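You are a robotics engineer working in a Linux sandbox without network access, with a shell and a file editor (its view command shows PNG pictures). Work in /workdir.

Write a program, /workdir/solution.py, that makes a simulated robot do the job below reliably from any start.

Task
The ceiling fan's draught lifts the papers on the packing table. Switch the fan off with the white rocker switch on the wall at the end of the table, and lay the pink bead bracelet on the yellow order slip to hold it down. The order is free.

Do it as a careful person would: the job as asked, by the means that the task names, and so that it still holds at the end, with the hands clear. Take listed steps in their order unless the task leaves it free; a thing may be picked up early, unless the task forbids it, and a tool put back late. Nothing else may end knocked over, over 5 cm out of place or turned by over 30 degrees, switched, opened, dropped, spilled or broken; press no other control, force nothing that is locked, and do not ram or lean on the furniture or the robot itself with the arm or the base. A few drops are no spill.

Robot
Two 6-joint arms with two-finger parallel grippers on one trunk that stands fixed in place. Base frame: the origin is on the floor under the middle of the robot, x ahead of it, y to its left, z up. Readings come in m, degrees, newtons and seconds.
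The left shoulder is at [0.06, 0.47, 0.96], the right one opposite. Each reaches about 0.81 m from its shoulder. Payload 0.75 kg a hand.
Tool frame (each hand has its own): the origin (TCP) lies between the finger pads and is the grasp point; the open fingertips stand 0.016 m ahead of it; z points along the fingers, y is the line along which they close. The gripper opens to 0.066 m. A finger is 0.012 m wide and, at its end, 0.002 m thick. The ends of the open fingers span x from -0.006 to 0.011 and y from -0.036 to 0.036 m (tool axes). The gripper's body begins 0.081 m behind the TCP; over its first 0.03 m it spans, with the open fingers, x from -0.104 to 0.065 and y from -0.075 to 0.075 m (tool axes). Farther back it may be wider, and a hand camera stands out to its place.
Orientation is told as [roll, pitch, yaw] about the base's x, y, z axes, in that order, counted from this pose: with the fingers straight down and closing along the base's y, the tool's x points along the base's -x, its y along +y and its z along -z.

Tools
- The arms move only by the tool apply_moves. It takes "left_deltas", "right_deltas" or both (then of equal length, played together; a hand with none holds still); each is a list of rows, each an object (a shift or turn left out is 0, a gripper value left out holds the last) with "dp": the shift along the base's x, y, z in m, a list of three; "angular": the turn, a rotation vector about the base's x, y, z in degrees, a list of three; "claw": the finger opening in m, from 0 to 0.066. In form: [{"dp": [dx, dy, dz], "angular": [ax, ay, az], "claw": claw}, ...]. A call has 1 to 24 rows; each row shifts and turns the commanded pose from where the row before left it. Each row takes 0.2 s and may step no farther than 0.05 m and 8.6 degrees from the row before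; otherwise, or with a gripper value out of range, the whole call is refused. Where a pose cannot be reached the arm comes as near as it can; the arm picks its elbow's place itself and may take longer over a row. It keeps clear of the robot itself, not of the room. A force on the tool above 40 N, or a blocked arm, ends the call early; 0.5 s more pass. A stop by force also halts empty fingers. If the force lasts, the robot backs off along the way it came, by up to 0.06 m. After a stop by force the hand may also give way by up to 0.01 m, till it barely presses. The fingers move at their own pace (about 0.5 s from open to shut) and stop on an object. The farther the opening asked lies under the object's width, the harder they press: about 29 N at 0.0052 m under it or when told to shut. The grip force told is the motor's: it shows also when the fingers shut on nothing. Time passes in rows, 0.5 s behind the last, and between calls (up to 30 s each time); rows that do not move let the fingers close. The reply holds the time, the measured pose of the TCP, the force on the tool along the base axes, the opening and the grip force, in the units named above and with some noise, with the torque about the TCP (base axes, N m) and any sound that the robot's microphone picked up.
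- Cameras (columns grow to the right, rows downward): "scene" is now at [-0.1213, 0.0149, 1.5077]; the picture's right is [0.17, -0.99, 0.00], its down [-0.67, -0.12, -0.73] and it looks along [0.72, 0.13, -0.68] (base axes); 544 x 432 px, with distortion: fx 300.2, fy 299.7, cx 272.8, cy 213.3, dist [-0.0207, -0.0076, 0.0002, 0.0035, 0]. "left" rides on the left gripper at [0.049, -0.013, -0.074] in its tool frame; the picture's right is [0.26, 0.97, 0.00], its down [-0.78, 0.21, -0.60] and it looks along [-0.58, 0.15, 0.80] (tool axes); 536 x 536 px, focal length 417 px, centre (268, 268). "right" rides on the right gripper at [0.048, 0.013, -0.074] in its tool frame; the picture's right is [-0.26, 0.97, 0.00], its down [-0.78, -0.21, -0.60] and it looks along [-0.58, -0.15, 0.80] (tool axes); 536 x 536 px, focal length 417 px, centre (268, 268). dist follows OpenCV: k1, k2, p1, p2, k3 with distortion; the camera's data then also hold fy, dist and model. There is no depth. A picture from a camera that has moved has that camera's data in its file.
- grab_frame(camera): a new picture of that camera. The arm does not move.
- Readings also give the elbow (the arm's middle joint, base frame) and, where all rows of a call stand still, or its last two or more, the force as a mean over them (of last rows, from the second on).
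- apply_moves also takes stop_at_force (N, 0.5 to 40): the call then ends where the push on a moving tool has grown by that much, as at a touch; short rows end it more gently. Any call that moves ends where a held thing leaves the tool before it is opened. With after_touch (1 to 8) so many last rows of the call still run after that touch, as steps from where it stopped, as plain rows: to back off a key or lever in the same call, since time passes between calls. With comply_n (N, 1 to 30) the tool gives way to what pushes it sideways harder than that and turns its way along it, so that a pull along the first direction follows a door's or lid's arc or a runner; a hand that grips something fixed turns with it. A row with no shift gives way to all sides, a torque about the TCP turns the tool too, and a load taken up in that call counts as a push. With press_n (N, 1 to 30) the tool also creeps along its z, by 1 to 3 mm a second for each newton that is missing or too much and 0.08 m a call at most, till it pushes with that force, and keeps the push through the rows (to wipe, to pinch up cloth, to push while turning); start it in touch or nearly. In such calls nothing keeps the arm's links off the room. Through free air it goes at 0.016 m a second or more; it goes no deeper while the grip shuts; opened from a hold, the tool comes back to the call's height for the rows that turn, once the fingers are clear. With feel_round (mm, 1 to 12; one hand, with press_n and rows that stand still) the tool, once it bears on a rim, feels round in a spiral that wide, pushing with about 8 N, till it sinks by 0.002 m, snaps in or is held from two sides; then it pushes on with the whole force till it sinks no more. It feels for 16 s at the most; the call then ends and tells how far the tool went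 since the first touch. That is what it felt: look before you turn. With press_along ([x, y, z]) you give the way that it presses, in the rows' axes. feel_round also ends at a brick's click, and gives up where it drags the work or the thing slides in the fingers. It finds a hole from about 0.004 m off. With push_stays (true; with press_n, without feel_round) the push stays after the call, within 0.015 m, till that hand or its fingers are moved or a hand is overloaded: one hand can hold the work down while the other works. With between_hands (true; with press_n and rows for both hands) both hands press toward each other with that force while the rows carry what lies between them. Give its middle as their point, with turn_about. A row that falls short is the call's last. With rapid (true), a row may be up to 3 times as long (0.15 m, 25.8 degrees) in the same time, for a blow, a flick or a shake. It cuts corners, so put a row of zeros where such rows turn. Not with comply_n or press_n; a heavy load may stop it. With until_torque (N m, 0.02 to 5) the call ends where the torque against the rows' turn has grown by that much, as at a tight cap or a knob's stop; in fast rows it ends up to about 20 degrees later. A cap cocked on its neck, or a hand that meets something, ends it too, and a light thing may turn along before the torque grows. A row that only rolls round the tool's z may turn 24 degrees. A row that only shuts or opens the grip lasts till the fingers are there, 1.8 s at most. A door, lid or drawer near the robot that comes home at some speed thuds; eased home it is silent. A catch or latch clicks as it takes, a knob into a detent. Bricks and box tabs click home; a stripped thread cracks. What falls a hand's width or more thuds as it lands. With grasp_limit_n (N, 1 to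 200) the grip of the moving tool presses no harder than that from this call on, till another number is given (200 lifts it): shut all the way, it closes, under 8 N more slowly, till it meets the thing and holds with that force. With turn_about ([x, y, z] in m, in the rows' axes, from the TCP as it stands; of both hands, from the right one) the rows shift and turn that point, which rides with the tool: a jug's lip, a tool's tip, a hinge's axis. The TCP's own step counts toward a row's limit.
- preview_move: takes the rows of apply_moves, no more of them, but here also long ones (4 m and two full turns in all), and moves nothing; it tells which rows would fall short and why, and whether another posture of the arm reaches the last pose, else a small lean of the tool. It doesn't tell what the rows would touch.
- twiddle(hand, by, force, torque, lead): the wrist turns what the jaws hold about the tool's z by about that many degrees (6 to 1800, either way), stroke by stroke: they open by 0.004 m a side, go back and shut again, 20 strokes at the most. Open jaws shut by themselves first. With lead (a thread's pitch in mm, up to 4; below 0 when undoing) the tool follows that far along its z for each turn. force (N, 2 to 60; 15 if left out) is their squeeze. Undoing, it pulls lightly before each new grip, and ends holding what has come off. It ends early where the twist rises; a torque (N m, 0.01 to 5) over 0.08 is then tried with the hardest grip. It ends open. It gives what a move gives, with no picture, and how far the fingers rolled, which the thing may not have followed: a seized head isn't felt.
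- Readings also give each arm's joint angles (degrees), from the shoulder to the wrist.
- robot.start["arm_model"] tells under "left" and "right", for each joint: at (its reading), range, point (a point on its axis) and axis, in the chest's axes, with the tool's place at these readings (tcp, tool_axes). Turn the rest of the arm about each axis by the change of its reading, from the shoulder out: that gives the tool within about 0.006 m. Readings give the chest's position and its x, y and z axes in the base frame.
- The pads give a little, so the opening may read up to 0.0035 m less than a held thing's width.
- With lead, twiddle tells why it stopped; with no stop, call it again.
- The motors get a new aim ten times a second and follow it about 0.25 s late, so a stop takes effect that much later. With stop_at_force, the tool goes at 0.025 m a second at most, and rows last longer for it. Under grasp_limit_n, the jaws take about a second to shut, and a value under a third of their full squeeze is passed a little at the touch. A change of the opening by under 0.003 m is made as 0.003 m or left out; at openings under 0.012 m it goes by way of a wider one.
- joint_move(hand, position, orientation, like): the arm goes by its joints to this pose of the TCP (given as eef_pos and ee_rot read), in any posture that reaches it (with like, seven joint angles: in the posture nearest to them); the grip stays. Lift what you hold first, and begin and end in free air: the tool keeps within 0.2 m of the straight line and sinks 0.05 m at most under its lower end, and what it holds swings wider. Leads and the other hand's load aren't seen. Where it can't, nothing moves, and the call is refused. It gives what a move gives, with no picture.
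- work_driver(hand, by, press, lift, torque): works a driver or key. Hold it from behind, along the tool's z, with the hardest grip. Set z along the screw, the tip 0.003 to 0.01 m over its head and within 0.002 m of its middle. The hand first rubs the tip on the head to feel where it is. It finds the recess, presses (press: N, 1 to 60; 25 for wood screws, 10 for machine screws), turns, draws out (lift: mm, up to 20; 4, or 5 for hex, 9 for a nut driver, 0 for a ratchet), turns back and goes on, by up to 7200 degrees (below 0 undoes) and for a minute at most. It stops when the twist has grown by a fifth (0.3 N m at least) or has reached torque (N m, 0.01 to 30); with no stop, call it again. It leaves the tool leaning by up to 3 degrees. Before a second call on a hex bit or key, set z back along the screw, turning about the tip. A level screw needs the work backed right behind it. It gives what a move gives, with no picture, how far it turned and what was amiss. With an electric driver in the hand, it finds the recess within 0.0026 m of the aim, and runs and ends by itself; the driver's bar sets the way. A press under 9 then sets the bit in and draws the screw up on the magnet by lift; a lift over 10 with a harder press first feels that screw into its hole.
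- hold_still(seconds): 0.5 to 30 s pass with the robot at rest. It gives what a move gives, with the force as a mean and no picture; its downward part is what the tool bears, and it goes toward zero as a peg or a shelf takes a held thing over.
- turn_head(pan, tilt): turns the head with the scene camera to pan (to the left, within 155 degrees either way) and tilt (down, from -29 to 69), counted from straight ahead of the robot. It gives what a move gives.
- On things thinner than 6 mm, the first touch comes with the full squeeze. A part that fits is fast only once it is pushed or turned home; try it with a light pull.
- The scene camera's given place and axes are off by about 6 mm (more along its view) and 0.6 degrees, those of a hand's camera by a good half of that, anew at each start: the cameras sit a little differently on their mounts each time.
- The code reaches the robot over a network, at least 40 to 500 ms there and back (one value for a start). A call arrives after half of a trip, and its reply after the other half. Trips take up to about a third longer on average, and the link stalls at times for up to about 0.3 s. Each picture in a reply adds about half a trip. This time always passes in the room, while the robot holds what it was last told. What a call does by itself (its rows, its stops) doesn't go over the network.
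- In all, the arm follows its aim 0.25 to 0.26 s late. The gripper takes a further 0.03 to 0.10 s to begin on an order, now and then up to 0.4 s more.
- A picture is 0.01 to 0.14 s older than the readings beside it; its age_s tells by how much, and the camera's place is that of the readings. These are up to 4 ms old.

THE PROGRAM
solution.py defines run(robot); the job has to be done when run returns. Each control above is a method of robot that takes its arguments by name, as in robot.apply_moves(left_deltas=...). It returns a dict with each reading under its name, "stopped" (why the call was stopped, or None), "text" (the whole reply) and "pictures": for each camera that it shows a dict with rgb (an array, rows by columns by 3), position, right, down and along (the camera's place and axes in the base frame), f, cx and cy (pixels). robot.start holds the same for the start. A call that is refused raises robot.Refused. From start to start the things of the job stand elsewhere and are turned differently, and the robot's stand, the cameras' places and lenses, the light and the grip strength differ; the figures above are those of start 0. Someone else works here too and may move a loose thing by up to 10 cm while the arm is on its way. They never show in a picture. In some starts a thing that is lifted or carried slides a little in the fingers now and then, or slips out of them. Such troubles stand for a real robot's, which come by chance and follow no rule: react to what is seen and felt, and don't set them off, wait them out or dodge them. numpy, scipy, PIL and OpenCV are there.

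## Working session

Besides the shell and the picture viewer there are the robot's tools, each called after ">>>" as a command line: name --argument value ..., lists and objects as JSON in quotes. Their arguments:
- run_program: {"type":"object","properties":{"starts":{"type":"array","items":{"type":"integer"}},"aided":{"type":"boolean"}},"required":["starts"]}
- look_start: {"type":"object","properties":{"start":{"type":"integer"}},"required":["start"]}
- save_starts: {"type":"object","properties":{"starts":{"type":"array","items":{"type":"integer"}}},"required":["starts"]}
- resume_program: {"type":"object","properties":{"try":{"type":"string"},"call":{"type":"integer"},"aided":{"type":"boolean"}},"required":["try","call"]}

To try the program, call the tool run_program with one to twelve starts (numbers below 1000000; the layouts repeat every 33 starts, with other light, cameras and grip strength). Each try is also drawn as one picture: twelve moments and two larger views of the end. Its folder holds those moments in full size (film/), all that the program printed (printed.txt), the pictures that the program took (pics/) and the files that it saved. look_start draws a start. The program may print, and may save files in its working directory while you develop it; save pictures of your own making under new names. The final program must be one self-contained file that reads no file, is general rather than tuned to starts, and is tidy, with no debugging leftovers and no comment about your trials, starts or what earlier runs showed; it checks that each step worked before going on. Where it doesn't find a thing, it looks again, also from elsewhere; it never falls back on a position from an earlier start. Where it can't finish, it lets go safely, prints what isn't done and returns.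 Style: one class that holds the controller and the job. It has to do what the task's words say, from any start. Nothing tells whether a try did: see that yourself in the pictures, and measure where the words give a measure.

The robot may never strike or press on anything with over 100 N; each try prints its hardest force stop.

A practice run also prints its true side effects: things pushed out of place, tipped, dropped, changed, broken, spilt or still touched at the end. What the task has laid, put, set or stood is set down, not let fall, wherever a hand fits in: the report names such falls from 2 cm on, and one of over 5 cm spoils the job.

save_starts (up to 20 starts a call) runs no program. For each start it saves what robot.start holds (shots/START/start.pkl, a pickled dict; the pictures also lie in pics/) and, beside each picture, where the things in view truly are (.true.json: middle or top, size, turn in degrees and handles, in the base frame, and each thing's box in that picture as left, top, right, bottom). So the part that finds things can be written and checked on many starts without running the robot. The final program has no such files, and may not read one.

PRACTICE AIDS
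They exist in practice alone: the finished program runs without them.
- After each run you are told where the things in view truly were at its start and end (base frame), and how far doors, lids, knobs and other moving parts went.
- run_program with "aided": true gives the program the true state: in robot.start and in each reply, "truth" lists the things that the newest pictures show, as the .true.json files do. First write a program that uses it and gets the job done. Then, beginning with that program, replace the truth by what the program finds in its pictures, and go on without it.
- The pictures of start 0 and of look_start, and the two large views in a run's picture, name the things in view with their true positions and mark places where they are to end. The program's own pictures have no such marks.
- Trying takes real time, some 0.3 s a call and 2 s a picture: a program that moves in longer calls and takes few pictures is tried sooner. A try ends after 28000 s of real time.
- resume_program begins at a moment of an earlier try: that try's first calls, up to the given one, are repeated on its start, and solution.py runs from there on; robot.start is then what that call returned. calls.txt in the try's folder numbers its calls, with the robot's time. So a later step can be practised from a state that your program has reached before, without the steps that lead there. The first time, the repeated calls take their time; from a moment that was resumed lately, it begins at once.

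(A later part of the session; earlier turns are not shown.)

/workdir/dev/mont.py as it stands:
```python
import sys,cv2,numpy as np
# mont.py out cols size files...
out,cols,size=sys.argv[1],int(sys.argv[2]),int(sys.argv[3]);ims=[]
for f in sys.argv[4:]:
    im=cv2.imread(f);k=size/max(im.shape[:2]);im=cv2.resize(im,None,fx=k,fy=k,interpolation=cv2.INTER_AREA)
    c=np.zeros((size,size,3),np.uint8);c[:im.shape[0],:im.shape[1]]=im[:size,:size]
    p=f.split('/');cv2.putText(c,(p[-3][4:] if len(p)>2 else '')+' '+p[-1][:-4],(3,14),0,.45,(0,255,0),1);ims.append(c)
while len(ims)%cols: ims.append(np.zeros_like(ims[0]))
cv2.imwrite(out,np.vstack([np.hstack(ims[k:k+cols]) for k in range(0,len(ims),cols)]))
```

```bash
cd /workdir; sed -n '/PICK_UP/,$p' runs/012_start73/trace.txt | grep -v "FIND_RING\|pic" | cut -c1-230 | head -75
```

```text
PICK_UP [424.9 -63.  752.5]
   r 35.1 [428.8 -94.2 775.1] err [-1.1 -2.6 -0.7] F11 g 0.0109 33.1 ([0.421, -0.069, 0.779], 1, -138.0)
   r 37.8 [ 521.9 -197.4  775.6] err [ 0.2  0.4 -0.3] F15 g 0.0109 32.9 ([0.514, -0.172, 0.779], 1, -141.0)
   r 39.9 [ 630.6 -230.9  772.7] err [-0.  -4.5 -3.1] F18 g 0.0109 33.4 ([0.625, -0.203, 0.774], 2, -150.0)
   r 41.8 [ 677.6 -157.2  774.2] err [ 0.1 -4.9 -1.6] F30 g 0.0109 33.0 ([0.669, -0.129, 0.775], 2, -146.0)
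FIT_RING ([ 668.7 -125.4  774.9] up[ 0.9 -1.8]yaw32 0.387)
CARRY None
AWKWARD (0.03, 0.035) True
   r 43.5 [ 677.9 -155.   764. ] err [ 0.4 -2.7 -0.9] F26 g 0.0109 32.7 ([0.669, -0.127, 0.765], 2, -146.0)
   r 44.6 [ 679.9 -150.3  762.4] err [2.4 1.9 1.6] F11 g 0.0109 33.0 ([0.67, -0.123, 0.764], 1, -145.0)
   r 45.7 [ 679.7 -150.   761.5] err [2.2 2.2 4.7] F7 g 0.0109 33.3 ([0.67, -0.122, 0.762], 1, -145.0)
   r 46.8 [ 680.4 -149.9  758.7] err [2.9 2.3 5.8] F7 g 0.0109 32.6 ([0.671, -0.122, 0.76], 1, -145.0)
   r 47.9 [ 680.  -150.1  755.6] err [2.6 2.2 6.7] F11 g 0.0109 33.1 ([0.671, -0.123, 0.757], 1, -146.0)
   r 49.0 [ 680.7 -150.1  755.2] err [ 3.2  2.2 10.4] F24 g 0.0109 33.1 ([0.671, -0.122, 0.757], 1, -146.0)
   r 50.2 [ 676.1 -153.4  756.8] err [-1.4 -1.1 -1.4] F34 g 0.0109 32.6 ([0.667, -0.126, 0.758], 3, -146.0)
SET_DOWN None
   r 51.9 [ 675.3 -153.8  756.7] err [-2.2 -1.5 -1.6] F7 g 0.0338 0.1 ([0.666, -0.126, 0.757], 0, -146.0)
   r 54.6 [ 677.6 -153.4  886.7] err [ 0.1 -1.1 -3.3] F9 g 0.0338 0.1 ([0.666, -0.126, 0.757], 0, -146.0)
   r 57.9 [ 561.8 -469.3  960.3] err [ 1.9  0.5 10.3] F17 g 0.0659 0.1 ([0.666, -0.126, 0.757], 0, -146.0)
FIND_SLIP ([ 649. -175.  750.] 2.374 0.885)
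PLAN_GRIP (3.179 0.628 1)
   r 62.0 [ 648.9 -145.5  890.1] err [-0.  -0.7 -5.9] F27 g 0.0659 0.2 ([0.666, -0.126, 0.757], 0, -146.0)
   r 63.4 [ 648.3 -143.1  837.9] err [-0.6  1.8  1.9] F8 g 0.0659 0.0 ([0.666, -0.126, 0.757], 0, -146.0)
FIT_RING ([ 666.8 -120.   755.8] up[-3.4 -5.8]yaw33 0.958)
PLAN_GRIP (2.927 0.628 1)
PLAN_ROUTE ([-0.7 -2.1  0. ] [-11.7 -36.9   0. ])
   r 65.6 [ 664.3 -153.9  821.9] err [ 1.9 -3.1 -0.8] F32 g 0.0659 0.1 ([0.666, -0.126, 0.757], 0, -146.0)
   r 66.9 [ 662.5 -151.2  822.1] err [ 0.1 -0.4 -0.6] F31 g 0.0338 0.0 ([0.666, -0.126, 0.757], 0, -146.0)
   r 68.4 [ 661.2 -149.4  786.5] err [-0.2  1.1 -1.2] F5 g 0.0338 0.0 ([0.666, -0.126, 0.757], 0, -146.0)
FIT_RING ([ 666.2 -121.1  755. ] up[-2.8 -5.2]yaw33 0.560)
   r 70.1 [ 657.5 -152.8  763.2] err [-3.3 -1.2 -4.8] F23 g 0.0338 0.0 ([0.666, -0.126, 0.757], 0, -146.0)
FIT_RING ([ 666.3 -122.1  754.4] up[-3.6 -6.1]yaw33 0.542)
   r 72.0 [ 661.4 -148.7  754.5] err [0.5 3.9 3.1] F20 g 0.0338 0.1 ([0.666, -0.126, 0.757], 0, -146.0)
   r 73.9 [ 661.9 -148.8  755.1] err [1.  3.8 3.8] F18 g 0.0161 33.0 ([0.665, -0.12, 0.757], 0, -141.0)
   r 75.4 [ 662.2 -149.   754.5] err [1.2 3.6 3.2] F26 g 0.0341 0.1 ([0.665, -0.12, 0.757], 1, -141.0)
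   r 76.7 [ 670.1 -152.2  767.7] err [1.3 2.1 0.4] F32 g 0.0341 0.1 ([0.665, -0.12, 0.757], 1, -141.0)
FIT_RING ([ 665.  -115.1  755. ] up[-1.5 -4.3]yaw37 0.423)
   r 78.4 [ 670.6 -149.9  765.6] err [ 3.2 -2.5 13.6] F31 g 0.0341 0.0 ([0.665, -0.12, 0.757], 1, -141.0) !!right hand out of reach, approached as far as the arm can: row 3 (row 3: joint 2 at its end (1 is at the shoulder); short 
   r 80.6 [ 670.9 -149.   765.9] err [ 3.5 -1.6 14. ] F18 g 0.0 25.0 ([0.685, -0.131, 0.757], 0, 170.0)
PICK_UP None
   r 82.3 [ 671.4 -149.6  766.5] err [ 4.  -2.2 14.5] F16 g 0.0338 0.0 ([0.689, -0.115, 0.757], 0, 170.0)
   r 85.3 [ 668.6 -151.7  895.4] err [ 1.2 -4.3  5.4] F29 g 0.034 0.0 ([0.686, -0.117, 0.756], 1, 169.0)
   r 88.6 [ 567.6 -469.   960.4] err [ 7.7  0.8 10.4] F17 g 0.066 0.0 ([0.686, -0.117, 0.756], 1, 169.0)
FIND_SLIP ([ 649. -175.  750.] 2.374 0.927)
PLAN_GRIP (3.178 0.628 1)
   r 92.6 [ 671.2 -138.3  899.4] err [ 2.3 -3.5  3.4] F32 g 0.066 0.0 ([0.686, -0.117, 0.756], 1, 169.0)
   r 93.9 [ 666.3 -135.4  833.4] err [-2.6 -0.5 -2.6] F8 g 0.066 0.1 ([0.686, -0.117, 0.756], 1, 169.0)
FIT_RING ([ 686.6 -110.9  756.6] up[-0.5 -3.4]yaw77 0.976)
PLAN_GRIP None
PLAN_ROUTE ([-1.7 -2.6  0. ] [-29.7 -45.9   0. ])
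   r 96.0 [ 666.1 -135.6  830.3] err [-2.9 -0.8 -5.7] F16 g 0.034 0.0 ([0.686, -0.117, 0.756], 1, 169.0)
   r 97.7 [ 668.3 -134.3  877.2] err [ -0.7   0.5 -12.8] F8 g 0.034 0.0 ([0.686, -0.117, 0.756], 1, 169.0)
   r 101.0 [ 565.8 -469.7  965.3] err [ 5.9  0.1 15.3] F17 g 0.066 0.2 ([0.686, -0.117, 0.756], 1, 169.0)
FIND_SLIP ([ 649. -175.  750.] 2.374 0.924)
PLAN_GRIP (3.178 0.628 1)
   r 105.1 [ 672.6 -142.1  883.1] err [  3.6  -7.2 -12.9] F31 g 0.066 0.1 ([0.686, -0.117, 0.756], 1, 169.0)
   r 106.4 [ 668.5 -136.9  833.8] err [-0.5 -2.1 -2.2] F8 g 0.066 0.1 ([0.686, -0.117, 0.756], 1, 169.0)
FIT_RING ([ 686.6 -111.   756.5] up[-0.6 -3.2]yaw77 0.964)
PLAN_GRIP None
PLAN_ROUTE ([-1.7 -2.6  0. ] [-29.7 -45.9   0. ])
   r 108.4 [ 667.1 -135.7  830.3] err [-1.9 -0.8 -5.7] F28 g 0.034 0.0 ([0.686, -0.117, 0.756], 1, 169.0)
   r 110.2 [ 667.4 -133.8  877.6] err [ -1.6   1.  -12.4] F9 g 0.034 0.0 ([0.686, -0.117, 0.756], 1, 169.0)
   r 113.5 [ 561.7 -467.7  961.1] err [ 1.8  2.1 11.1] F17 g 0.066 0.1 ([0.686, -0.117, 0.756], 1, 169.0)
FIND_SLIP ([ 649. -175.  750.] 2.374 0.926)
PLAN_GRIP (3.178 0.628 1)
   r 117.5 [ 666.5 -136.3  879.4] err [ -2.5  -1.5 -16.6] F32 g 0.066 0.1 ([0.686, -0.117, 0.756], 1, 169.0)
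   r 118.8 [ 664.5 -134.9  827.7] err [-4.5 -0.1 -8.3] F8 g 0.066 0.1 ([0.686, -0.117, 0.756], 1, 169.0)
FIT_RING ([ 686.3 -111.5  756.6] up[-0.8 -3.2]yaw77 0.982)
PLAN_GRIP (3.181 0.628 1)
PLAN_ROUTE ([-14.9 -23.    0. ] [-29.7 -45.9   0. ])
   r 120.3 [ 686.6 -142.3  817.5] err [-3.1  0.1 -6.1] F33 g 0.066 0.0 ([0.686, -0.117, 0.756], 1, 169.0)
   r 121.7 [ 689.6 -141.6  822.4] err [-0.1  0.7 -1.1] F33 g 0.034 0.0 ([0.686, -0.117, 0.756], 1, 169.0)
   r 123.2 [ 688.1 -144.5  783.7] err [-0.6 -2.1 -4.8] F8 g 0.034 0.1 ([0.686, -0.117, 0.756], 1, 169.0)
FIT_RING ([ 686.8 -112.5  756.2] up[-0.8 -3.8]yaw77 0.571)
   r 124.9 [ 692.4 -141.   773.9] err [3.2 2.5 4.8] F34 g 0.034 0.0 ([0.686, -0.117, 0.756], 1, 169.0)
```

```bash
cd /workdir; ls runs/012_start73/pics/*right.png | tr '\n' ' '; grep -i "reach" runs/012_start69/calls.txt | head -3 | cut -c1-600; python3 dev/mont.py dev/m.png 4 380 $(ls runs/012_start73/pics/*right.png | tail -n +6 | head -8)
```

```text
runs/012_start73/pics/000_right.png runs/012_start73/pics/010_right.png runs/012_start73/pics/017_right.png runs/012_start73/pics/022_right.png runs/012_start73/pics/024_right.png runs/012_start73/pics/033_right.png runs/012_start73/pics/051_right.png runs/012_start73/pics/056_right.png runs/012_start73/pics/058_right.png runs/012_start73/pics/064_right.png runs/012_start73/pics/076_right.png runs/012_start73/pics/084_right.png runs/012_start73/pics/093_right.png runs/012_start73/pics/098_right.png runs/012_start73/pics/100_right.png runs/012_start73/pics/108_right.png runs/012_start73/pics/111_right.png 
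```

View /workdir/dev/m.png

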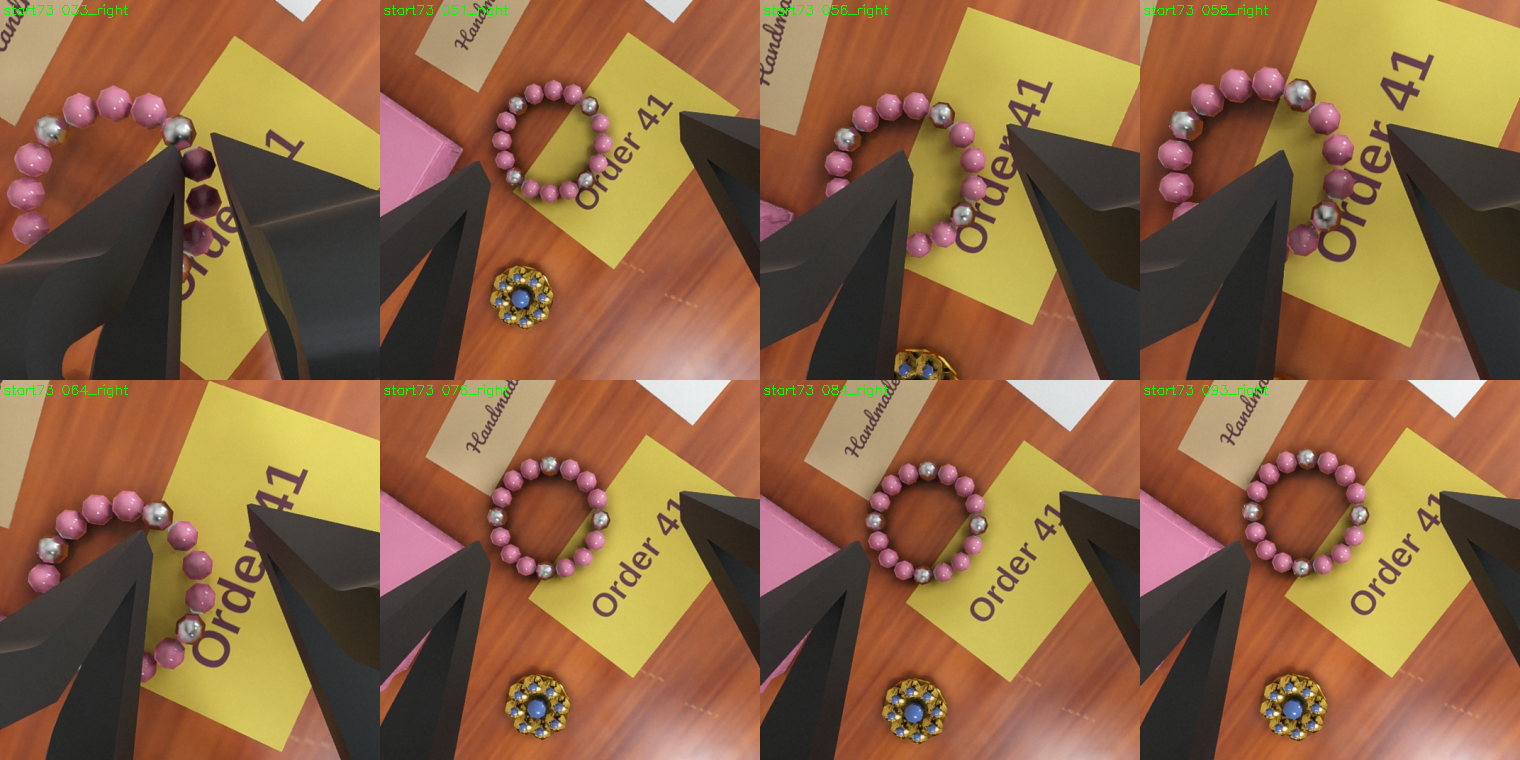

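```bash
cd /workdir && wc -l dev/main.py && cat dev/main.py
```

```text
899 dev/main.py
"""Switch the ceiling fan off and lay the pink bead bracelet on the yellow order slip.

The head's camera finds the things. The hands' cameras, calibrated on their own fingertips, guide
the last centimetres. The left hand presses the rocker and the right hand carries the bracelet.
Lengths are in metres and angles in radians, in the base frame unless a name says otherwise.
"""
import cv2
import numpy as np
from scipy import ndimage
from scipy.optimize import least_squares
from scipy.spatial.transform import Rotation

UP = np.array([0.0, 0.0, 1.0])

# The things.
TABLE_HEIGHT = 0.75
RING_RADIUS = 0.031  # to the middles of the beads
BEAD_RADIUS = 0.006
BEAD_ANGLES = np.radians(22.5 * np.arange(16))
PINK_ANGLES = BEAD_ANGLES[np.arange(16) % 4 > 0]  # every fourth bead is silver
SEAT_SPACING = np.radians(30)  # between firm grips on the ring; a silver bead lies midway between two
SLIP_SIZE = np.array([0.12, 0.08])
PLATE_SIZE = np.array([0.07, 0.114])
ROCKER_SIZE = np.array([0.032, 0.064])
ROCKER_RISE = 0.004
SCREW_SPACING = 0.092

# The hand, in tool axes.
FINGERS_DOWN = np.diag([-1.0, 1.0, -1.0])
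TIP = np.array([0.0025, 0.0, 0.017])  # midway between the ends of the fingers
TIP_WIDTH = 0.01
TIP_CORNERS = np.array([[0.0072, -0.0334, 0.017], [0.0072, 0.0334, 0.017]])  # fingers wide open
FINGER_HULL = np.array([[0.0072, 0.0, 0.017], [-0.0028, 0.0, 0.017], [0.0072, 0.002, 0.017],
                        [0.018, 0.0, -0.045], [-0.014, 0.0, -0.045], [0.018, 0.03, -0.045]])
WRIST_TO_TIP = 0.217
OPEN, ASTRIDE, SHUT = 0.066, 0.034, 0.0

# The arm. Friction leaves a joint this far from its command after turning down and after turning up.
JOINT_LAG = np.radians([[0.2, 2.6, 0.0, -0.1, 0.2, 0.4, 0.3], [-0.2, 0.1, 0.0, -1.1, -0.2, -0.4, -0.3]])
EASY_REACH, FULL_REACH = 0.54, 0.598  # from shoulder to wrist
PRESS_REACH = 0.555


# ---------------------------------------------------------------- geometry

def unit(v):
    return v / np.linalg.norm(v, axis=-1, keepdims=True)


def limited(v, length):
    return v * length / max(np.linalg.norm(v), length)


def heading(angle):
    """Level unit vectors at these angles from the base's x."""
    return np.stack([np.cos(angle), np.sin(angle), np.zeros_like(angle)], axis=-1)


def bearing(v):
    return np.arctan2(v[..., 1], v[..., 0])


def wrapped(angle):
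    return (angle + np.pi) % (2 * np.pi) - np.pi


def turned(rotation_vector):
    return Rotation.from_rotvec(rotation_vector).as_matrix()


def turn_between(axes, new_axes):
    return Rotation.from_matrix(new_axes @ axes.T).as_rotvec()


def tool_axes(attitude):
    """Axes of a tool with this yaw and pitch; its fingers always close along a level line."""
    yaw, pitch = attitude
    return Rotation.from_euler("yz", [pitch, yaw]).as_matrix() @ FINGERS_DOWN


def arm_chain(start, hand):
    """The arm's model in the base frame."""
    model, chest = start["arm_model"][hand], np.array(start["chest axes"])
    return {"at": np.radians(model["at"]), "axis": model["axis"] @ chest,
            "point": model["point"] @ chest + start["chest position"],
            "tcp": model["tcp"] @ chest + start["chest position"], "tool": (model["tool_axes"] @ chest).T}


def arm_pose(chain, joints):
    """Place and axes of the TCP at these joint angles, and the Jacobian."""
    turn, shift, axes, points = np.eye(3), np.zeros(3), [], []
    steps = turned(chain["axis"] * (joints - chain["at"])[:, None])
    for axis, point, step in zip(chain["axis"], chain["point"], steps):
        axes.append(turn @ axis)
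        points.append(turn @ point + shift)
        turn, shift = turn @ step, shift + turn @ (point - step @ point)
    position = turn @ chain["tcp"] + shift
    return position, turn @ chain["tool"], np.hstack([np.cross(axes, position - points), axes]).T


def arm_joints(chain, position, axes, joints):
    """The joint angles close to `joints` that give this pose of the TCP."""
    for _ in range(6):
        at, at_axes, jacobian = arm_pose(chain, joints)
        miss = np.concatenate([position - at, turn_between(at_axes, axes)])
        joints = joints + limited(jacobian.T @ np.linalg.solve(jacobian @ jacobian.T + 1e-4 * np.eye(6), miss), 0.5)
    return joints


# ---------------------------------------------------------------- cameras

def camera_axes(picture):
    return np.column_stack([picture["right"], picture["down"], picture["along"]])


def lens(picture):
    f, fy, dist = picture["f"], picture.get("fy") or picture["f"], picture.get("dist")
    matrix = np.array([[f, 0, picture["cx"]], [0, fy, picture["cy"]], [0, 0, 1.0]])
    return matrix, np.zeros(5) if dist is None else np.asarray(dist, float)


def project(picture, points):
    """Pixels of points; those out of view land outside the picture."""
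    matrix, (k1, k2, p1, p2, k3) = lens(picture)
    local = (points - picture["position"]) @ camera_axes(picture)
    depth = np.maximum(local[..., 2], 1e-6)
    x, y = np.clip(local[..., 0] / depth, -20, 20), np.clip(local[..., 1] / depth, -20, 20)
    r2 = np.minimum(x * x + y * y, 2.5)
    radial = 1 + r2 * (k1 + r2 * (k2 + r2 * k3))
    bent_x = x * radial + 2 * p1 * x * y + p2 * (r2 + 2 * x * x)
    bent_y = y * radial + 2 * p2 * x * y + p1 * (r2 + 2 * y * y)
    return np.stack([bent_x, bent_y], axis=-1) * np.diag(matrix)[:2] + matrix[:2, 2]


def rays(picture, pixels):
    flat = cv2.undistortPoints(np.ascontiguousarray(pixels, float).reshape(-1, 1, 2), *lens(picture))[:, 0]
    return unit(np.column_stack([flat, np.ones(len(flat))]) @ camera_axes(picture).T)


def sample(image, pixels):
    """Image values at an array of pixels, zero outside the image."""
    table = pixels.astype(np.float32).reshape(-1, pixels.shape[-2], 2)
    return cv2.remap(image.astype(np.float32), table, None, cv2.INTER_LINEAR).reshape(pixels.shape[:-1])


def level_grid(middle, half_width, step):
    offsets = np.arange(-half_width, half_width + step / 2, step)
    x, y = np.meshgrid(offsets, offsets)
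    return middle + np.stack([x, y, np.zeros_like(x)], axis=-1)


def peak(score):
    return np.unravel_index(score.argmax(), score.shape)


def disc(size):
    return cv2.getStructuringElement(cv2.MORPH_ELLIPSE, (size, size))


def tip_corners(picture, expected):
    """Pixels of the leading corners of the open black fingertips, each close to an expected pixel."""
    red = cv2.GaussianBlur(picture["rgb"][..., 0], (0, 0), 1)
    corners = []
    for col, row in expected.astype(int):
        window = red[row - 60:row + 60, col - 60:col + 60]
        split, _ = cv2.threshold(window, 0, 1, cv2.THRESH_OTSU)
        dark = (window <= min(split, np.median(window[window <= split]) + 28)).astype(np.uint8)
        stout = cv2.morphologyEx(dark, cv2.MORPH_OPEN, disc(11))
        labels, _ = ndimage.label(stout)
        largest = (labels == np.bincount(labels.ravel(), stout.ravel()).argmax()).astype(np.uint8)
        finger = np.argwhere(cv2.dilate(largest, disc(9)) & (dark | largest))[:, ::-1]
        lead = finger @ [0.75 * np.sign(picture["cx"] - col), -1]
        corners.append(finger[lead.argmax()] + [col - 60, row - 60])
    return np.array(corners)


def past_fingers(picture, position, axes, gap):
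    """1 where a hand's camera sees the room, 0 on and beside its fingers."""
    black = cv2.GaussianBlur(picture["rgb"], (0, 0), 2).max(axis=2) < 70
    hidden = cv2.morphologyEx(black.astype(np.uint8), cv2.MORPH_OPEN, np.ones((15, 15)))
    for side in (-1, 1):
        finger = (FINGER_HULL + [0, gap / 2, 0]) * [1, side, 1]
        pixels = project(picture, position + finger @ axes.T).astype(np.int32)
        cv2.fillConvexPoly(hidden, cv2.convexHull(pixels), 1)
    return 1 - cv2.dilate(hidden, np.ones((13, 13))).astype(np.float32)


def fit_outline(picture, image, outline, middle, axes, searches, contrast, firmness=0.1):
    """Pose at which a thing's outline lies on edges where `image` falls outward.

    outline(middle, axes) gives points, tangents and outward directions. Each of `searches` is one
    round that looks so far to both sides. `firmness` resists turning away from the given axes.
    Returns the middle, the axes and the share of the outline that lies on an edge.
    """
    eye = picture["position"]

    def pose(change):  # millimetres and degrees
        return middle + change[:3] / 1000, axes @ turned(np.radians(change[3:]))

    def misses(change, found, sight):
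        points, tangents, _ = outline(*pose(change))
        planes = unit(np.cross(points[found] - eye, tangents[found]))
        return np.concatenate([(planes * sight).sum(axis=1) * picture["f"], change[:3] * 0.02, change[3:] * firmness])

    change, share = np.zeros(6), 0.0
    for search in searches:
        points, _, outward = outline(*pose(change))
        half_pixel = np.linalg.norm(points - eye, axis=1).mean() / picture["f"] / 2
        offsets = np.arange(-search, search, half_pixel)
        pixels = project(picture, points[:, None] + offsets[:, None] * outward[:, None])
        fall = -ndimage.gaussian_filter1d(sample(image, pixels), 2.5, order=1, mode="nearest")
        fall *= ndimage.minimum_filter1d(sample(picture["seen"], pixels), 15) > 0.99
        found = np.flatnonzero(fall.max(axis=1) > contrast / 10)
        if len(found) < 12:
            return middle, axes, 0.0
        sight = rays(picture, pixels[found, fall.argmax(axis=1)[found]])
        fit = least_squares(misses, change, loss="soft_l1", args=(found, sight), max_nfev=25)
        change, share = fit.x, np.sum(np.abs(fit.fun[:len(found)]) < 2.5) / len(points)
    return *pose(change), share


# ---------------------------------------------------------------- colours

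def ramp(value, zero_at, one_at):
    return np.clip((value - zero_at) / (one_at - zero_at), 0, 1)


def channels(picture):
    return cv2.split(cv2.GaussianBlur(picture["rgb"].astype(np.float32), (0, 0), 0.6) + 1)


def warm_hue(picture):
    """Hue from red (0) to yellow (1), which shade and glare leave alone, and saturation."""
    red, green, blue = channels(picture)
    return (green - blue) / np.maximum(red - blue, 10), 1 - blue / red


def yellowness(picture):
    hue, saturation = warm_hue(picture)
    return ramp(hue, 0.56, 0.68) * ramp(hue, 1.4, 1.2) * ramp(saturation, 0.3, 0.45)


def pinkness(picture):
    """Close up, the beads have to be told from glare. From afar, they blend with the wood or the slip."""
    red, green, blue = channels(picture)
    if picture["close"]:
        bluish = ramp((blue - green) / np.maximum(red - green, 10), -0.25, 0.1)
    else:
        amid_yellow = cv2.morphologyEx(yellowness(picture), cv2.MORPH_CLOSE, disc(21))
        bluish = ramp(blue / green + 0.19 * amid_yellow, 0.65, 0.85)
    return bluish * ramp(1 - green / red, 0.08, 0.18) * ramp(red, 65, 100)


def woodiness(picture):
    hue, saturation = warm_hue(picture)
    return ramp(hue, 0.05, 0.15) * ramp(hue, 0.55, 0.45) * ramp(saturation, 0.15, 0.3)


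def log_grey(picture):
    return np.log(picture["rgb"].astype(np.float32).mean(axis=2) + 8)


# ---------------------------------------------------------------- the things on the table

def find_ring(picture, near, half_width, step=0.002):
    """Middle and score (0 to 1) of the best ring of pink beads on the level of `near`."""
    border = round(0.05 / step)
    grid = level_grid(near, half_width + border * step, step)
    pink = sample(pinkness(picture) * picture["seen"], project(picture, grid))
    size = len(pink) - 2 * border

    def shifted(radius, angle):
        col, row = np.round(heading(angle)[:2] * radius / step).astype(int) + border
        return pink[row:row + size, col:col + size]

    angles = np.radians(np.arange(0, 360, 12))
    score = np.zeros((size, size), np.float32)
    for angle in angles:
        beside = np.maximum(shifted(RING_RADIUS - 0.014, angle), shifted(RING_RADIUS + 0.014, angle))
        score += (shifted(RING_RADIUS, angle) - beside) / len(angles)
    row, col = peak(cv2.GaussianBlur(score, (0, 0), 0.7))
    return grid[row + border, col + border], score[row, col]


def fit_ring(picture, middle):
    """Middle, axes (x through a silver bead) and seen share of the ring that is close to `middle`."""
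    round_bead = np.radians([side + turn for side in (0, 180) for turn in range(-54, 55, 18)])[:, None, None]

    def outline(centre, axes):
        spokes = heading(PINK_ANGLES) @ axes.T
        beads = centre + RING_RADIUS * spokes
        sight = unit(beads - picture["position"])
        across = unit(np.cross(sight, np.cross(axes[:, 2], spokes)))
        outward = np.cos(round_bead) * across + np.sin(round_bead) * np.cross(sight, across)
        return [part.reshape(-1, 3) for part in (beads + BEAD_RADIUS * outward, np.cross(sight, outward), outward)]

    pink = pinkness(picture)
    turns = np.radians(np.arange(0, 90, 2.5))
    cover = sample(pink, project(picture, middle + RING_RADIUS * heading(turns[:, None] + PINK_ANGLES)))
    turn = turns[ndimage.gaussian_filter1d(cover.sum(axis=1), 3, mode="wrap").argmax()]
    return fit_outline(picture, pink, outline, middle, turned(turn * UP), (0.006, 0.004, 0.002, 0.002), 0.4)


def measure_ring(picture, near, leeway):
    """The ring's middle and axes in a hand's picture, or None unless it is within `leeway` of `near`."""
    middle, score = find_ring(picture, near, 0.12)
    if score < 0.15:
        return None
    middle, axes, share = fit_ring(picture, middle)
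    close = np.linalg.norm((middle - near)[:2]) < leeway and abs(middle[2] - near[2]) < 0.045
    return (middle, axes) if share > 0.2 and close else None


def grip_point(ring, yaw, lean, side):
    """Where leaning fingers end on the table astride the bead at the ring's left (side 1) or right (side -1)."""
    overlap = (BEAD_RADIUS - TIP_WIDTH / 2 * np.sin(lean)) / np.cos(lean)
    return ring + RING_RADIUS * heading(yaw + side * np.pi / 2) + overlap * tool_axes((yaw, lean))[:, 2]


def beyond_slip(offsets, angle):
    """How far points, given from the slip's middle, lie beyond its edge."""
    return (np.abs(offsets @ turned(angle * UP))[..., :2] - SLIP_SIZE / 2).max(axis=-1)


def find_slip(picture, near, half_width, step, ring):
    """Middle, bearing of the long side and seen share of the slip on the level of `near`.

    The slip covers all the yellow and none of the wood. Where the ring or the fingers hide so much
    of it that this leaves a choice, the place closest to `near` is taken.
    """
    grid = level_grid(near, half_width, step)
    pixels = project(picture, grid)
    sight = grid - picture["position"]
    at_ring = picture["position"] + sight * (ring[2] - picture["position"][2]) / sight[..., 2:]
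    past_ring = np.abs(np.linalg.norm(at_ring - ring, axis=-1) - RING_RADIUS) > 1.5 * BEAD_RADIUS
    yellow = sample(yellowness(picture) * picture["seen"], pixels) * past_ring
    wood = sample(woodiness(picture) * picture["seen"], pixels) * past_ring
    window = level_grid(np.zeros(3), round(0.09 / step) * step, step)
< truncated lines 341-615 >
...ef look_around(self, pan, tilt):
        """A picture of the head's camera at this pan and tilt (degrees)."""
        if np.abs(np.subtract(self.reading["head pan, tilt"], (pan, tilt))).max() > 2:
            self.note(self.robot.turn_head(pan=float(pan), tilt=float(tilt)))
        picture = dict(self.robot.grab_frame(camera="scene")["pictures"]["scene"], close=False)
        picture["seen"] = np.ones(picture["rgb"].shape[:2], np.float32)
        return picture

    def look(self, hand):
        """A picture of the hand's camera, with the camera's place corrected and the fingers masked."""
        picture = dict(self.robot.grab_frame(camera=hand)["pictures"][hand], close=True)
        if hand not in self.camera_shift and self.gap(hand) > OPEN - 0.001:
            self.calibrate(hand, picture)
        position, axes = self.pose(hand)
        picture["position"] = picture["position"] + axes @ self.camera_shift.get(hand, np.zeros(3))
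        picture["seen"] = past_fingers(picture, position, axes, self.gap(hand))
        return picture

    def calibrate(self, hand, picture):
        """Find where the camera really sits from how it sees the wide open fingertips."""
        position, axes = self.pose(hand)
        corners = position + TIP_CORNERS @ axes.T
        sight = rays(picture, tip_corners(picture, project(picture, corners)))
        across = np.eye(3) - sight[:, :, None] * sight[:, None, :]
        misses = (across @ (corners - picture["position"])[:, :, None]).ravel()
        shift = np.linalg.pinv(across.reshape(6, 3)) @ misses
        misfit = np.linalg.norm(across.reshape(6, 3) @ shift - misses)
        if np.linalg.norm(shift) < 0.022 and misfit < 0.0015:
            self.camera_shift[hand] = shift @ axes

    # ------------------------------------------------------------ the fan

    def switch_sightings(self):
        """The switch's middle and its wall's axes, from one view of the head after another."""
        for pan, tilt in ((28, 24), (10, 32), (45, 15), (10, 43), (20, 10), (-25, 24)):
            picture = self.look_around(pan, tilt)
            angles = room_bearing(picture) + np.radians([-180, -90, 0, 90])
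            found = [(*find_switch(picture, wall_axes(angle), np.geomspace(0.55, 1.2, 16), True), wall_axes(angle))
                     for angle in angles if np.cos(angle - np.radians(pan)) > 0.45]
            middle, score, wall = max(found, key=lambda one: one[1])
            if score > 0.44:
                yield middle, wall

    def search_fan(self, wall):
        """Turn the head to the fan. Gives the head's angles, the picture and the fan's box in it, or None."""
        for from_wall in (-110, -90, -140, 110, 180):
            pan = np.degrees(wrapped(bearing(wall[:, 1]) + np.radians(from_wall)))
            view = np.clip(pan, -150, 150), -14
            picture = self.look_around(*view)
            box = find_fan(picture)
            if box:
                return view, picture, box
        return None

    def press_attitude(self, switch, wall):
        """Level fingers, turned from the wall's normal toward the arm's own line as far as the reach needs."""
        normal = bearing(wall[:, 1])
        side = np.sign(wrapped(bearing(switch - self.shoulder["left"]) - normal))
        for slant in np.radians(np.arange(15, 38)):
            attitude = normal + side * slant, -np.pi / 2
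            if self.wrist_reach("left", switch, attitude) < PRESS_REACH:
                return attitude
        return None

    def inspect_switch(self, switch, wall, attitude):
        """The rocker's middle and axes as the open left hand sees them from a safe distance, or None."""
        line, found = tool_axes(attitude) @ self.camera_line["left"], None
        for distance, to_left in ((0.15, 0.01), (0.17, 0.05), (0.22, -0.01)):
            if not self.move("left", switch - distance * line - to_left * wall[:, 0], attitude, OPEN, wait=1):
                continue
            picture = self.look("left")
            to_wall = (switch - picture["position"]) @ wall[:, 1]
            middle, _ = find_switch(picture, wall, to_wall * np.geomspace(0.75, 1.3, 12), False)
            middle, axes, share = fit_switch(picture, middle, wall, 0.1)
            if share > 0.55 and np.linalg.norm(middle - switch) < 0.13:
                found = middle, axes
            if found and "left" in self.camera_shift:
                break
        return found

    def press_rocker(self, rocker, axes, inward):
        """Close in on the rocker with shut fingers, push until it clicks or resists, and draw back."""
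        for distance, leeway in ((0.055, 0.03), (0.022, 0.015)):
            if not self.move("left", rocker - distance * inward, claw=SHUT, step=0.02):
                break
            rocker, axes = follow_switch(self.look("left"), rocker, axes, leeway)
        else:
            clicks, free_force = self.clicks, np.array(self.reading["left_ft_force"])
            for depth in np.arange(-0.006, 0.031, 0.002):
                moved = self.move("left", rocker + depth * inward, step=0.006, touching=True)
                push = (free_force - self.reading["left_ft_force"]) @ inward
                held_back = (self.goal["left"] - self.tip("left")) @ inward
                if not moved or self.clicks > clicks or push > 28 or held_back > 0.018:
                    break
        self.move("left", rocker - 0.05 * inward, step=0.015)

    def fan_is_off(self, fan):
        """Every click toggles the fan together with its lamp, so the lamp shows whether it is off."""
        by_ear = self.clicks % 2 == 1
        if not fan or not self.clicks:
            return by_ear
        view, lit, box = fan
        return dimming(lit, self.look_around(*view), box) > 0.2 or (by_ear and self.clicks > 1)

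    def switch_fan_off(self):
        fan, off = None, False
        for switch, wall in self.switch_sightings():
            attitude = self.press_attitude(switch, wall)
            if not attitude:
                continue
            fan = fan or self.search_fan(wall)
            for _ in range(3):
                rocker = self.inspect_switch(switch, wall, attitude)
                if rocker:
                    self.press_rocker(*rocker, wall[:, 1])
                    off = self.fan_is_off(fan)
                if off or not rocker:
                    break
            self.shift("left", -0.1 * tool_axes(attitude)[:, 2])
            self.go_home("left")
            if off:
                break
        return off

    # ------------------------------------------------------------ the bracelet

    def survey_table(self):
        """The ring, the slip, the slip's bearing and the clutter around them as the head sees them, or None."""
        middle = np.array([0.55, -0.1, TABLE_HEIGHT])
        for view in ((-8, 46), (12, 50), (-30, 50), (-8, 32)):
            picture = self.look_around(*view)
            ring, ring_score = find_ring(picture, middle + BEAD_RADIUS * UP, 0.42)
            slip, slip_angle, slip_share = find_slip(picture, middle, 0.45, 0.003, ring)
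            if ring_score > 0.45 and slip_share > 0.38:
                return ring, slip, slip_angle, find_clutter(picture, ring, slip, slip_angle)
            self.go_home("right")
        return None

    def usual_yaw(self, place):
        """The yaw that puts the camera on top of the leaning hand, from where it looks down at the table."""
        return bearing(place - self.shoulder["right"]) + np.radians(153)

    def plan_grip(self, ring, slip, clutter, ring_angle=None):
        """Yaw, lean and side of the ring with which the hand reaches both places and has room, or None.

        Given the bearing of a silver bead, the jaws close along a line on which the ring seats firmly.
        """
        usual = self.usual_yaw(ring)
        yaws = usual - SEAT_SPACING * np.arange(4)
        if ring_angle is not None:
            yaws += (ring_angle - usual) % SEAT_SPACING - SEAT_SPACING / 2

        def reach(yaw, lean, side):
            return max(self.wrist_reach("right", grip_point(place, turn, lean, side), (turn, lean))
                       for place, turn in ((ring, yaw), (slip, self.usual_yaw(slip))))

        def cost(grip):
            tip, (yaw, lean, _) = grip_point(ring, *grip), grip
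            fingers = np.array([tip + out * unit(tip - ring) + back * heading(yaw)
                                for out in (-0.018, 0.018, 0.032) for back in (0.0, 0.015)])
            crowding = ramp(clearance(fingers, clutter), 0.035, 0.0).sum()
            return lean + (max(reach(*grip) - EASY_REACH, 0) / 0.09) ** 2 + 0.2 * abs(yaw - usual) + crowding

        grips = [(yaw, lean, side) for yaw in yaws for lean in np.radians(np.arange(12, 37, 3)) for side in (1, -1)]
        return min((grip for grip in grips if reach(*grip) < FULL_REACH), key=cost, default=None)

    def inspect_ring(self, ring, attitude):
        """The ring's middle and axes as the open right hand sees them from above.

        None if it isn't where the head saw it: then it was moved, unless the same difference shows again.
        """
        line = tool_axes(attitude) @ self.camera_line["right"]
        lookout = ring + 0.08 * line / line[2]
        if not (self.move("right", lookout + 0.06 * UP, attitude, OPEN) and self.move("right", lookout)):
            return None
        found = measure_ring(self.look("right"), ring, 0.09)
        if not found and self.shift("right", 0.05 * UP):
            found = measure_ring(self.look("right"), ring, 0.09)
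        if not found:
            return None
        earlier, self.head_error = self.head_error, found[0] - ring
        surprise = min(np.linalg.norm(self.head_error), np.linalg.norm(self.head_error - earlier))
        return found if surprise < 0.04 else None

    def pick_up(self, ring, grip):
        """Close in on the ring's wall, looking again at each height, and grip it. Gives the ring's middle, or None.

        Jaws that stand wider than a bead hold the ring askew, and take it again a little farther along.
        """
        forward = -heading(grip[0])
        if not self.move("right", grip_point(ring, *grip) + 0.07 * UP, grip[:2]):
            return None
        for heights, ahead in (((0.035, 0.016), -0.001), ((0.016,), 0.007)):
            self.shift("right", 0, claw=ASTRIDE, wait=1, touching=True)
            for height in heights:
                moved = self.move("right", grip_point(ring, *grip) + ahead * forward + height * UP, step=0.012)
                found = moved and measure_ring(self.look("right"), ring, 0.75 * height)
                if not found:
                    return None
                ring = found[0]
            if not self.move("right", grip_point(ring, *grip) + ahead * forward, step=0.008, touching=True):
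                return None
            self.shift("right", 0, claw=SHUT, wait=3, touching=True)
            if self.gap("right") < 2 * BEAD_RADIUS + 0.0005:
                break
        return ring if self.holds_bead() else None

    def carry(self, ring, route, slip):
        """Carry the ring low along the route and centre it over the slip. Ends early if the ring is lost."""
        table, height = ring[2] - BEAD_RADIUS, self.tip("right")[2] + 0.025
        held = (ring - self.tip("right")) @ self.pose("right")[1]
        lean = self.attitude["right"][1]

        def bring_over(place):
            attitude = self.usual_yaw(place), lean
            tip = np.append((place - tool_axes(attitude) @ held)[:2], height)
            return self.move("right", tip, attitude, step=0.02) and self.holds_bead()

        lifted = self.move("right", np.append(self.tip("right")[:2], height), step=0.01) and self.holds_bead()
        if not (lifted and all(bring_over(place) for place in [*(ring + route), slip])):
            return
        for _ in range(4):
            picture = self.look("right")
            over = self.tip("right") + self.pose("right")[1] @ held
            found = measure_ring(picture, over, 0.03)
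            if found:
                over = found[0]
                held = (over - self.tip("right")) @ self.pose("right")[1]
            slip, _, share = find_slip(picture, np.append(slip[:2], table), 0.2, 0.002, over)
            if share < 0.03 or np.linalg.norm((slip - over)[:2]) < 0.004 or not bring_over(slip):
                return

    def set_down(self):
        """Lower the held ring till the table stops it, then take the hand's weight off it."""
        sinking = self.shift("right", -0.011 * UP, step=0.008)
        while sinking and self.goal["right"][2] > TABLE_HEIGHT - 0.04:
            before = self.tip("right")[2]
            moved = self.shift("right", -0.004 * UP, touching=True)
            after = self.tip("right")[2]
            sinking = moved and (before - after > 0.001 or after - self.goal["right"][2] < 0.005)
        self.move("right", np.append(self.goal["right"][:2], self.tip("right")[2] + 0.003), touching=True)

    def let_go(self):
        """Set down what is held, open round the bead, rise and swing aside so that the head sees the table."""
        if self.holds_bead():
            self.set_down()
        self.shift("right", 0, claw=ASTRIDE, wait=2, touching=True)
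        self.move("right", np.append(self.goal["right"][:2], TABLE_HEIGHT + 0.14), step=0.015)
        aside = np.append(self.shoulder["right"][:2] + [0.5, 0], TABLE_HEIGHT + 0.2)
        self.move("right", aside, (self.usual_yaw(aside), self.attitude["right"][1]), OPEN)

    def transfer(self, ring, slip, clutter):
        """One try at taking the ring from where the head saw it to the slip."""
        grip = self.plan_grip(ring, slip, clutter)
        found = grip and self.inspect_ring(ring, grip[:2])
        if not found:
            return
        ring, axes = found
        slip, clutter = slip + self.head_error, clutter + self.head_error
        grip, route = self.plan_grip(ring, slip, clutter, bearing(axes[:, 0])), plan_route(ring, slip, clutter)
        ring = grip and self.pick_up(ring, grip)
        if ring is not None:
            self.carry(ring, route, slip)

    def lay_bracelet(self):
        self.look("right")  # calibrates the camera while the floor is behind the fingers
        laid = False
        for tries_left in range(10, -1, -1):
            found = self.survey_table()
            if not found:
                break
            ring, slip, slip_angle, clutter = found
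            laid = beyond_slip(ring - slip, slip_angle) < -0.027
            if laid or not tries_left:
                break
            self.transfer(ring, slip, clutter)
            self.let_go()
        self.go_home("right")
        return laid

    def run(self):
        print("The fan is off." if self.switch_fan_off() else "Not done: the fan is not switched off.")
        print("The bracelet lies on the slip." if self.lay_bracelet() else "Not done: the bracelet is not on the slip.")


def run(robot):
    Job(robot).run()
```

```bash
cd /workdir && cat dev/spy.py && ls runs | tail -30
```

```text
# ---- development logging
import pickle as _pk
np.set_printoptions(suppress=True, linewidth=200)
def _f(v):
    if isinstance(v, np.ndarray) and v.shape == (3,): return str((v * 1000).round(1))
    if isinstance(v, np.ndarray) and v.shape == (3, 3): return 'up' + str(np.degrees(v[:2, 2]).round(1)) + 'yaw%.0f' % np.degrees(bearing(v[:, 0]))
    if isinstance(v, np.ndarray) and v.size > 9: return f'<{v.shape}>'
    if isinstance(v, (tuple, list)): return '(' + ' '.join(map(_f, v)) + ')'
    if isinstance(v, (float, np.floating)): return '%.3f' % v
    if isinstance(v, dict): return '{}'
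    return str(v)
def _wrap(fn, name):
    def g(*a, **k):
        r = fn(*a, **k); print(name.upper(), _f(r)); return r
    return g
for _n in ('find_ring', 'fit_ring', 'find_slip', 'find_switch', 'fit_switch', 'find_fan', 'dimming', 'plan_route'): globals()[_n] = _wrap(globals()[_n], _n)
for _n in ('plan_grip', 'pick_up', 'carry', 'set_down'): setattr(Job, _n, _wrap(getattr(Job, _n), _n))
class Spy:
    def __init__(s, robot):
        s.r = robot; s.start = robot.start; s.Refused = robot.Refused; s.T = {}; s.log = []; s.last = robot.start; s.tr(robot.start); s.fmax = 0
    def tr(s, rep):
        for x in rep.get('truth') or []: s.T[x['name']] = x
    def __getattr__(s, name):
        def f(**kw):
            rep = getattr(s.r, name)(**kw); s.tr(rep)
            if name == 'grab_frame':
                c = kw['camera']; s.log.append((c, rep['pictures'][c], {k: v for k, v in s.last.items() if k not in ('pictures', 'text', 'arm_model')}, dict(s.T), dict(s.job.camera_shift)))
                print('   pic', len(s.log) - 1, c)
            elif name == 'apply_moves':
                s.last = l = rep
                h = 'left' if 'left_deltas' in kw else 'right'
                known = ('t:', 'left_', 'right_', 'chest', 'head pan', 'left joints allow', 'right joints allow', 'stops so far')
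                ex = ['!!' + x[:130] for x in l['text'].split('\n') if not x.startswith(known)]
                j = s.job; j.reading = rep; B = s.T.get('bead bracelet', {}); F = np.linalg.norm(l[h + '_ft_force']); s.fmax = max(s.fmax, F)
                print('  ', h[0], l['t'], _f(j.tip(h)), 'err', _f(j.tip(h) - j.goal[h]), 'F%.0f' % F, 'g', l[h + '_finger_gap'], l[h + '_grip_force'],
                      (B.get('centre'), B.get('tilt'), B.get('yaw')) if h == 'right' and B else s.T.get('fan wall switch', {}).get('now', ''), *ex)
            return rep
        return f
def run(robot):
    import io, contextlib
    spy = Spy(robot); j = spy.job = Job(spy); buf = io.StringIO()
    try:
        with contextlib.redirect_stdout(buf): j.run()
    finally:
        _pk.dump(spy.log, open('log.pkl', 'wb')); t = buf.getvalue(); open('trace.txt', 'w').write(t)
        L = t.splitlines()
        print('Fmax %.0f' % spy.fmax, 'picks', t.count('PICK_UP'), '|', *[x[x.index('!!'):][:75] for x in L if '!!' in x], *[x for x in L if x.startswith('DIMM')], *[x for x in L if x.startswith(('The ','Not '))])
009_start6
009_start7
010_start10
010_start11
010_start12
010_start13
010_start14
010_start15
010_start16
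010_start17
010_start18
010_start19
010_start8
010_start9
011_start14
011_start33
011_start35
011_start39
011_start43
011_start46
011_start49
011_start8
012_start66
012_start67
012_start68
012_start69
012_start70
012_start71
012_start72
012_start73
```

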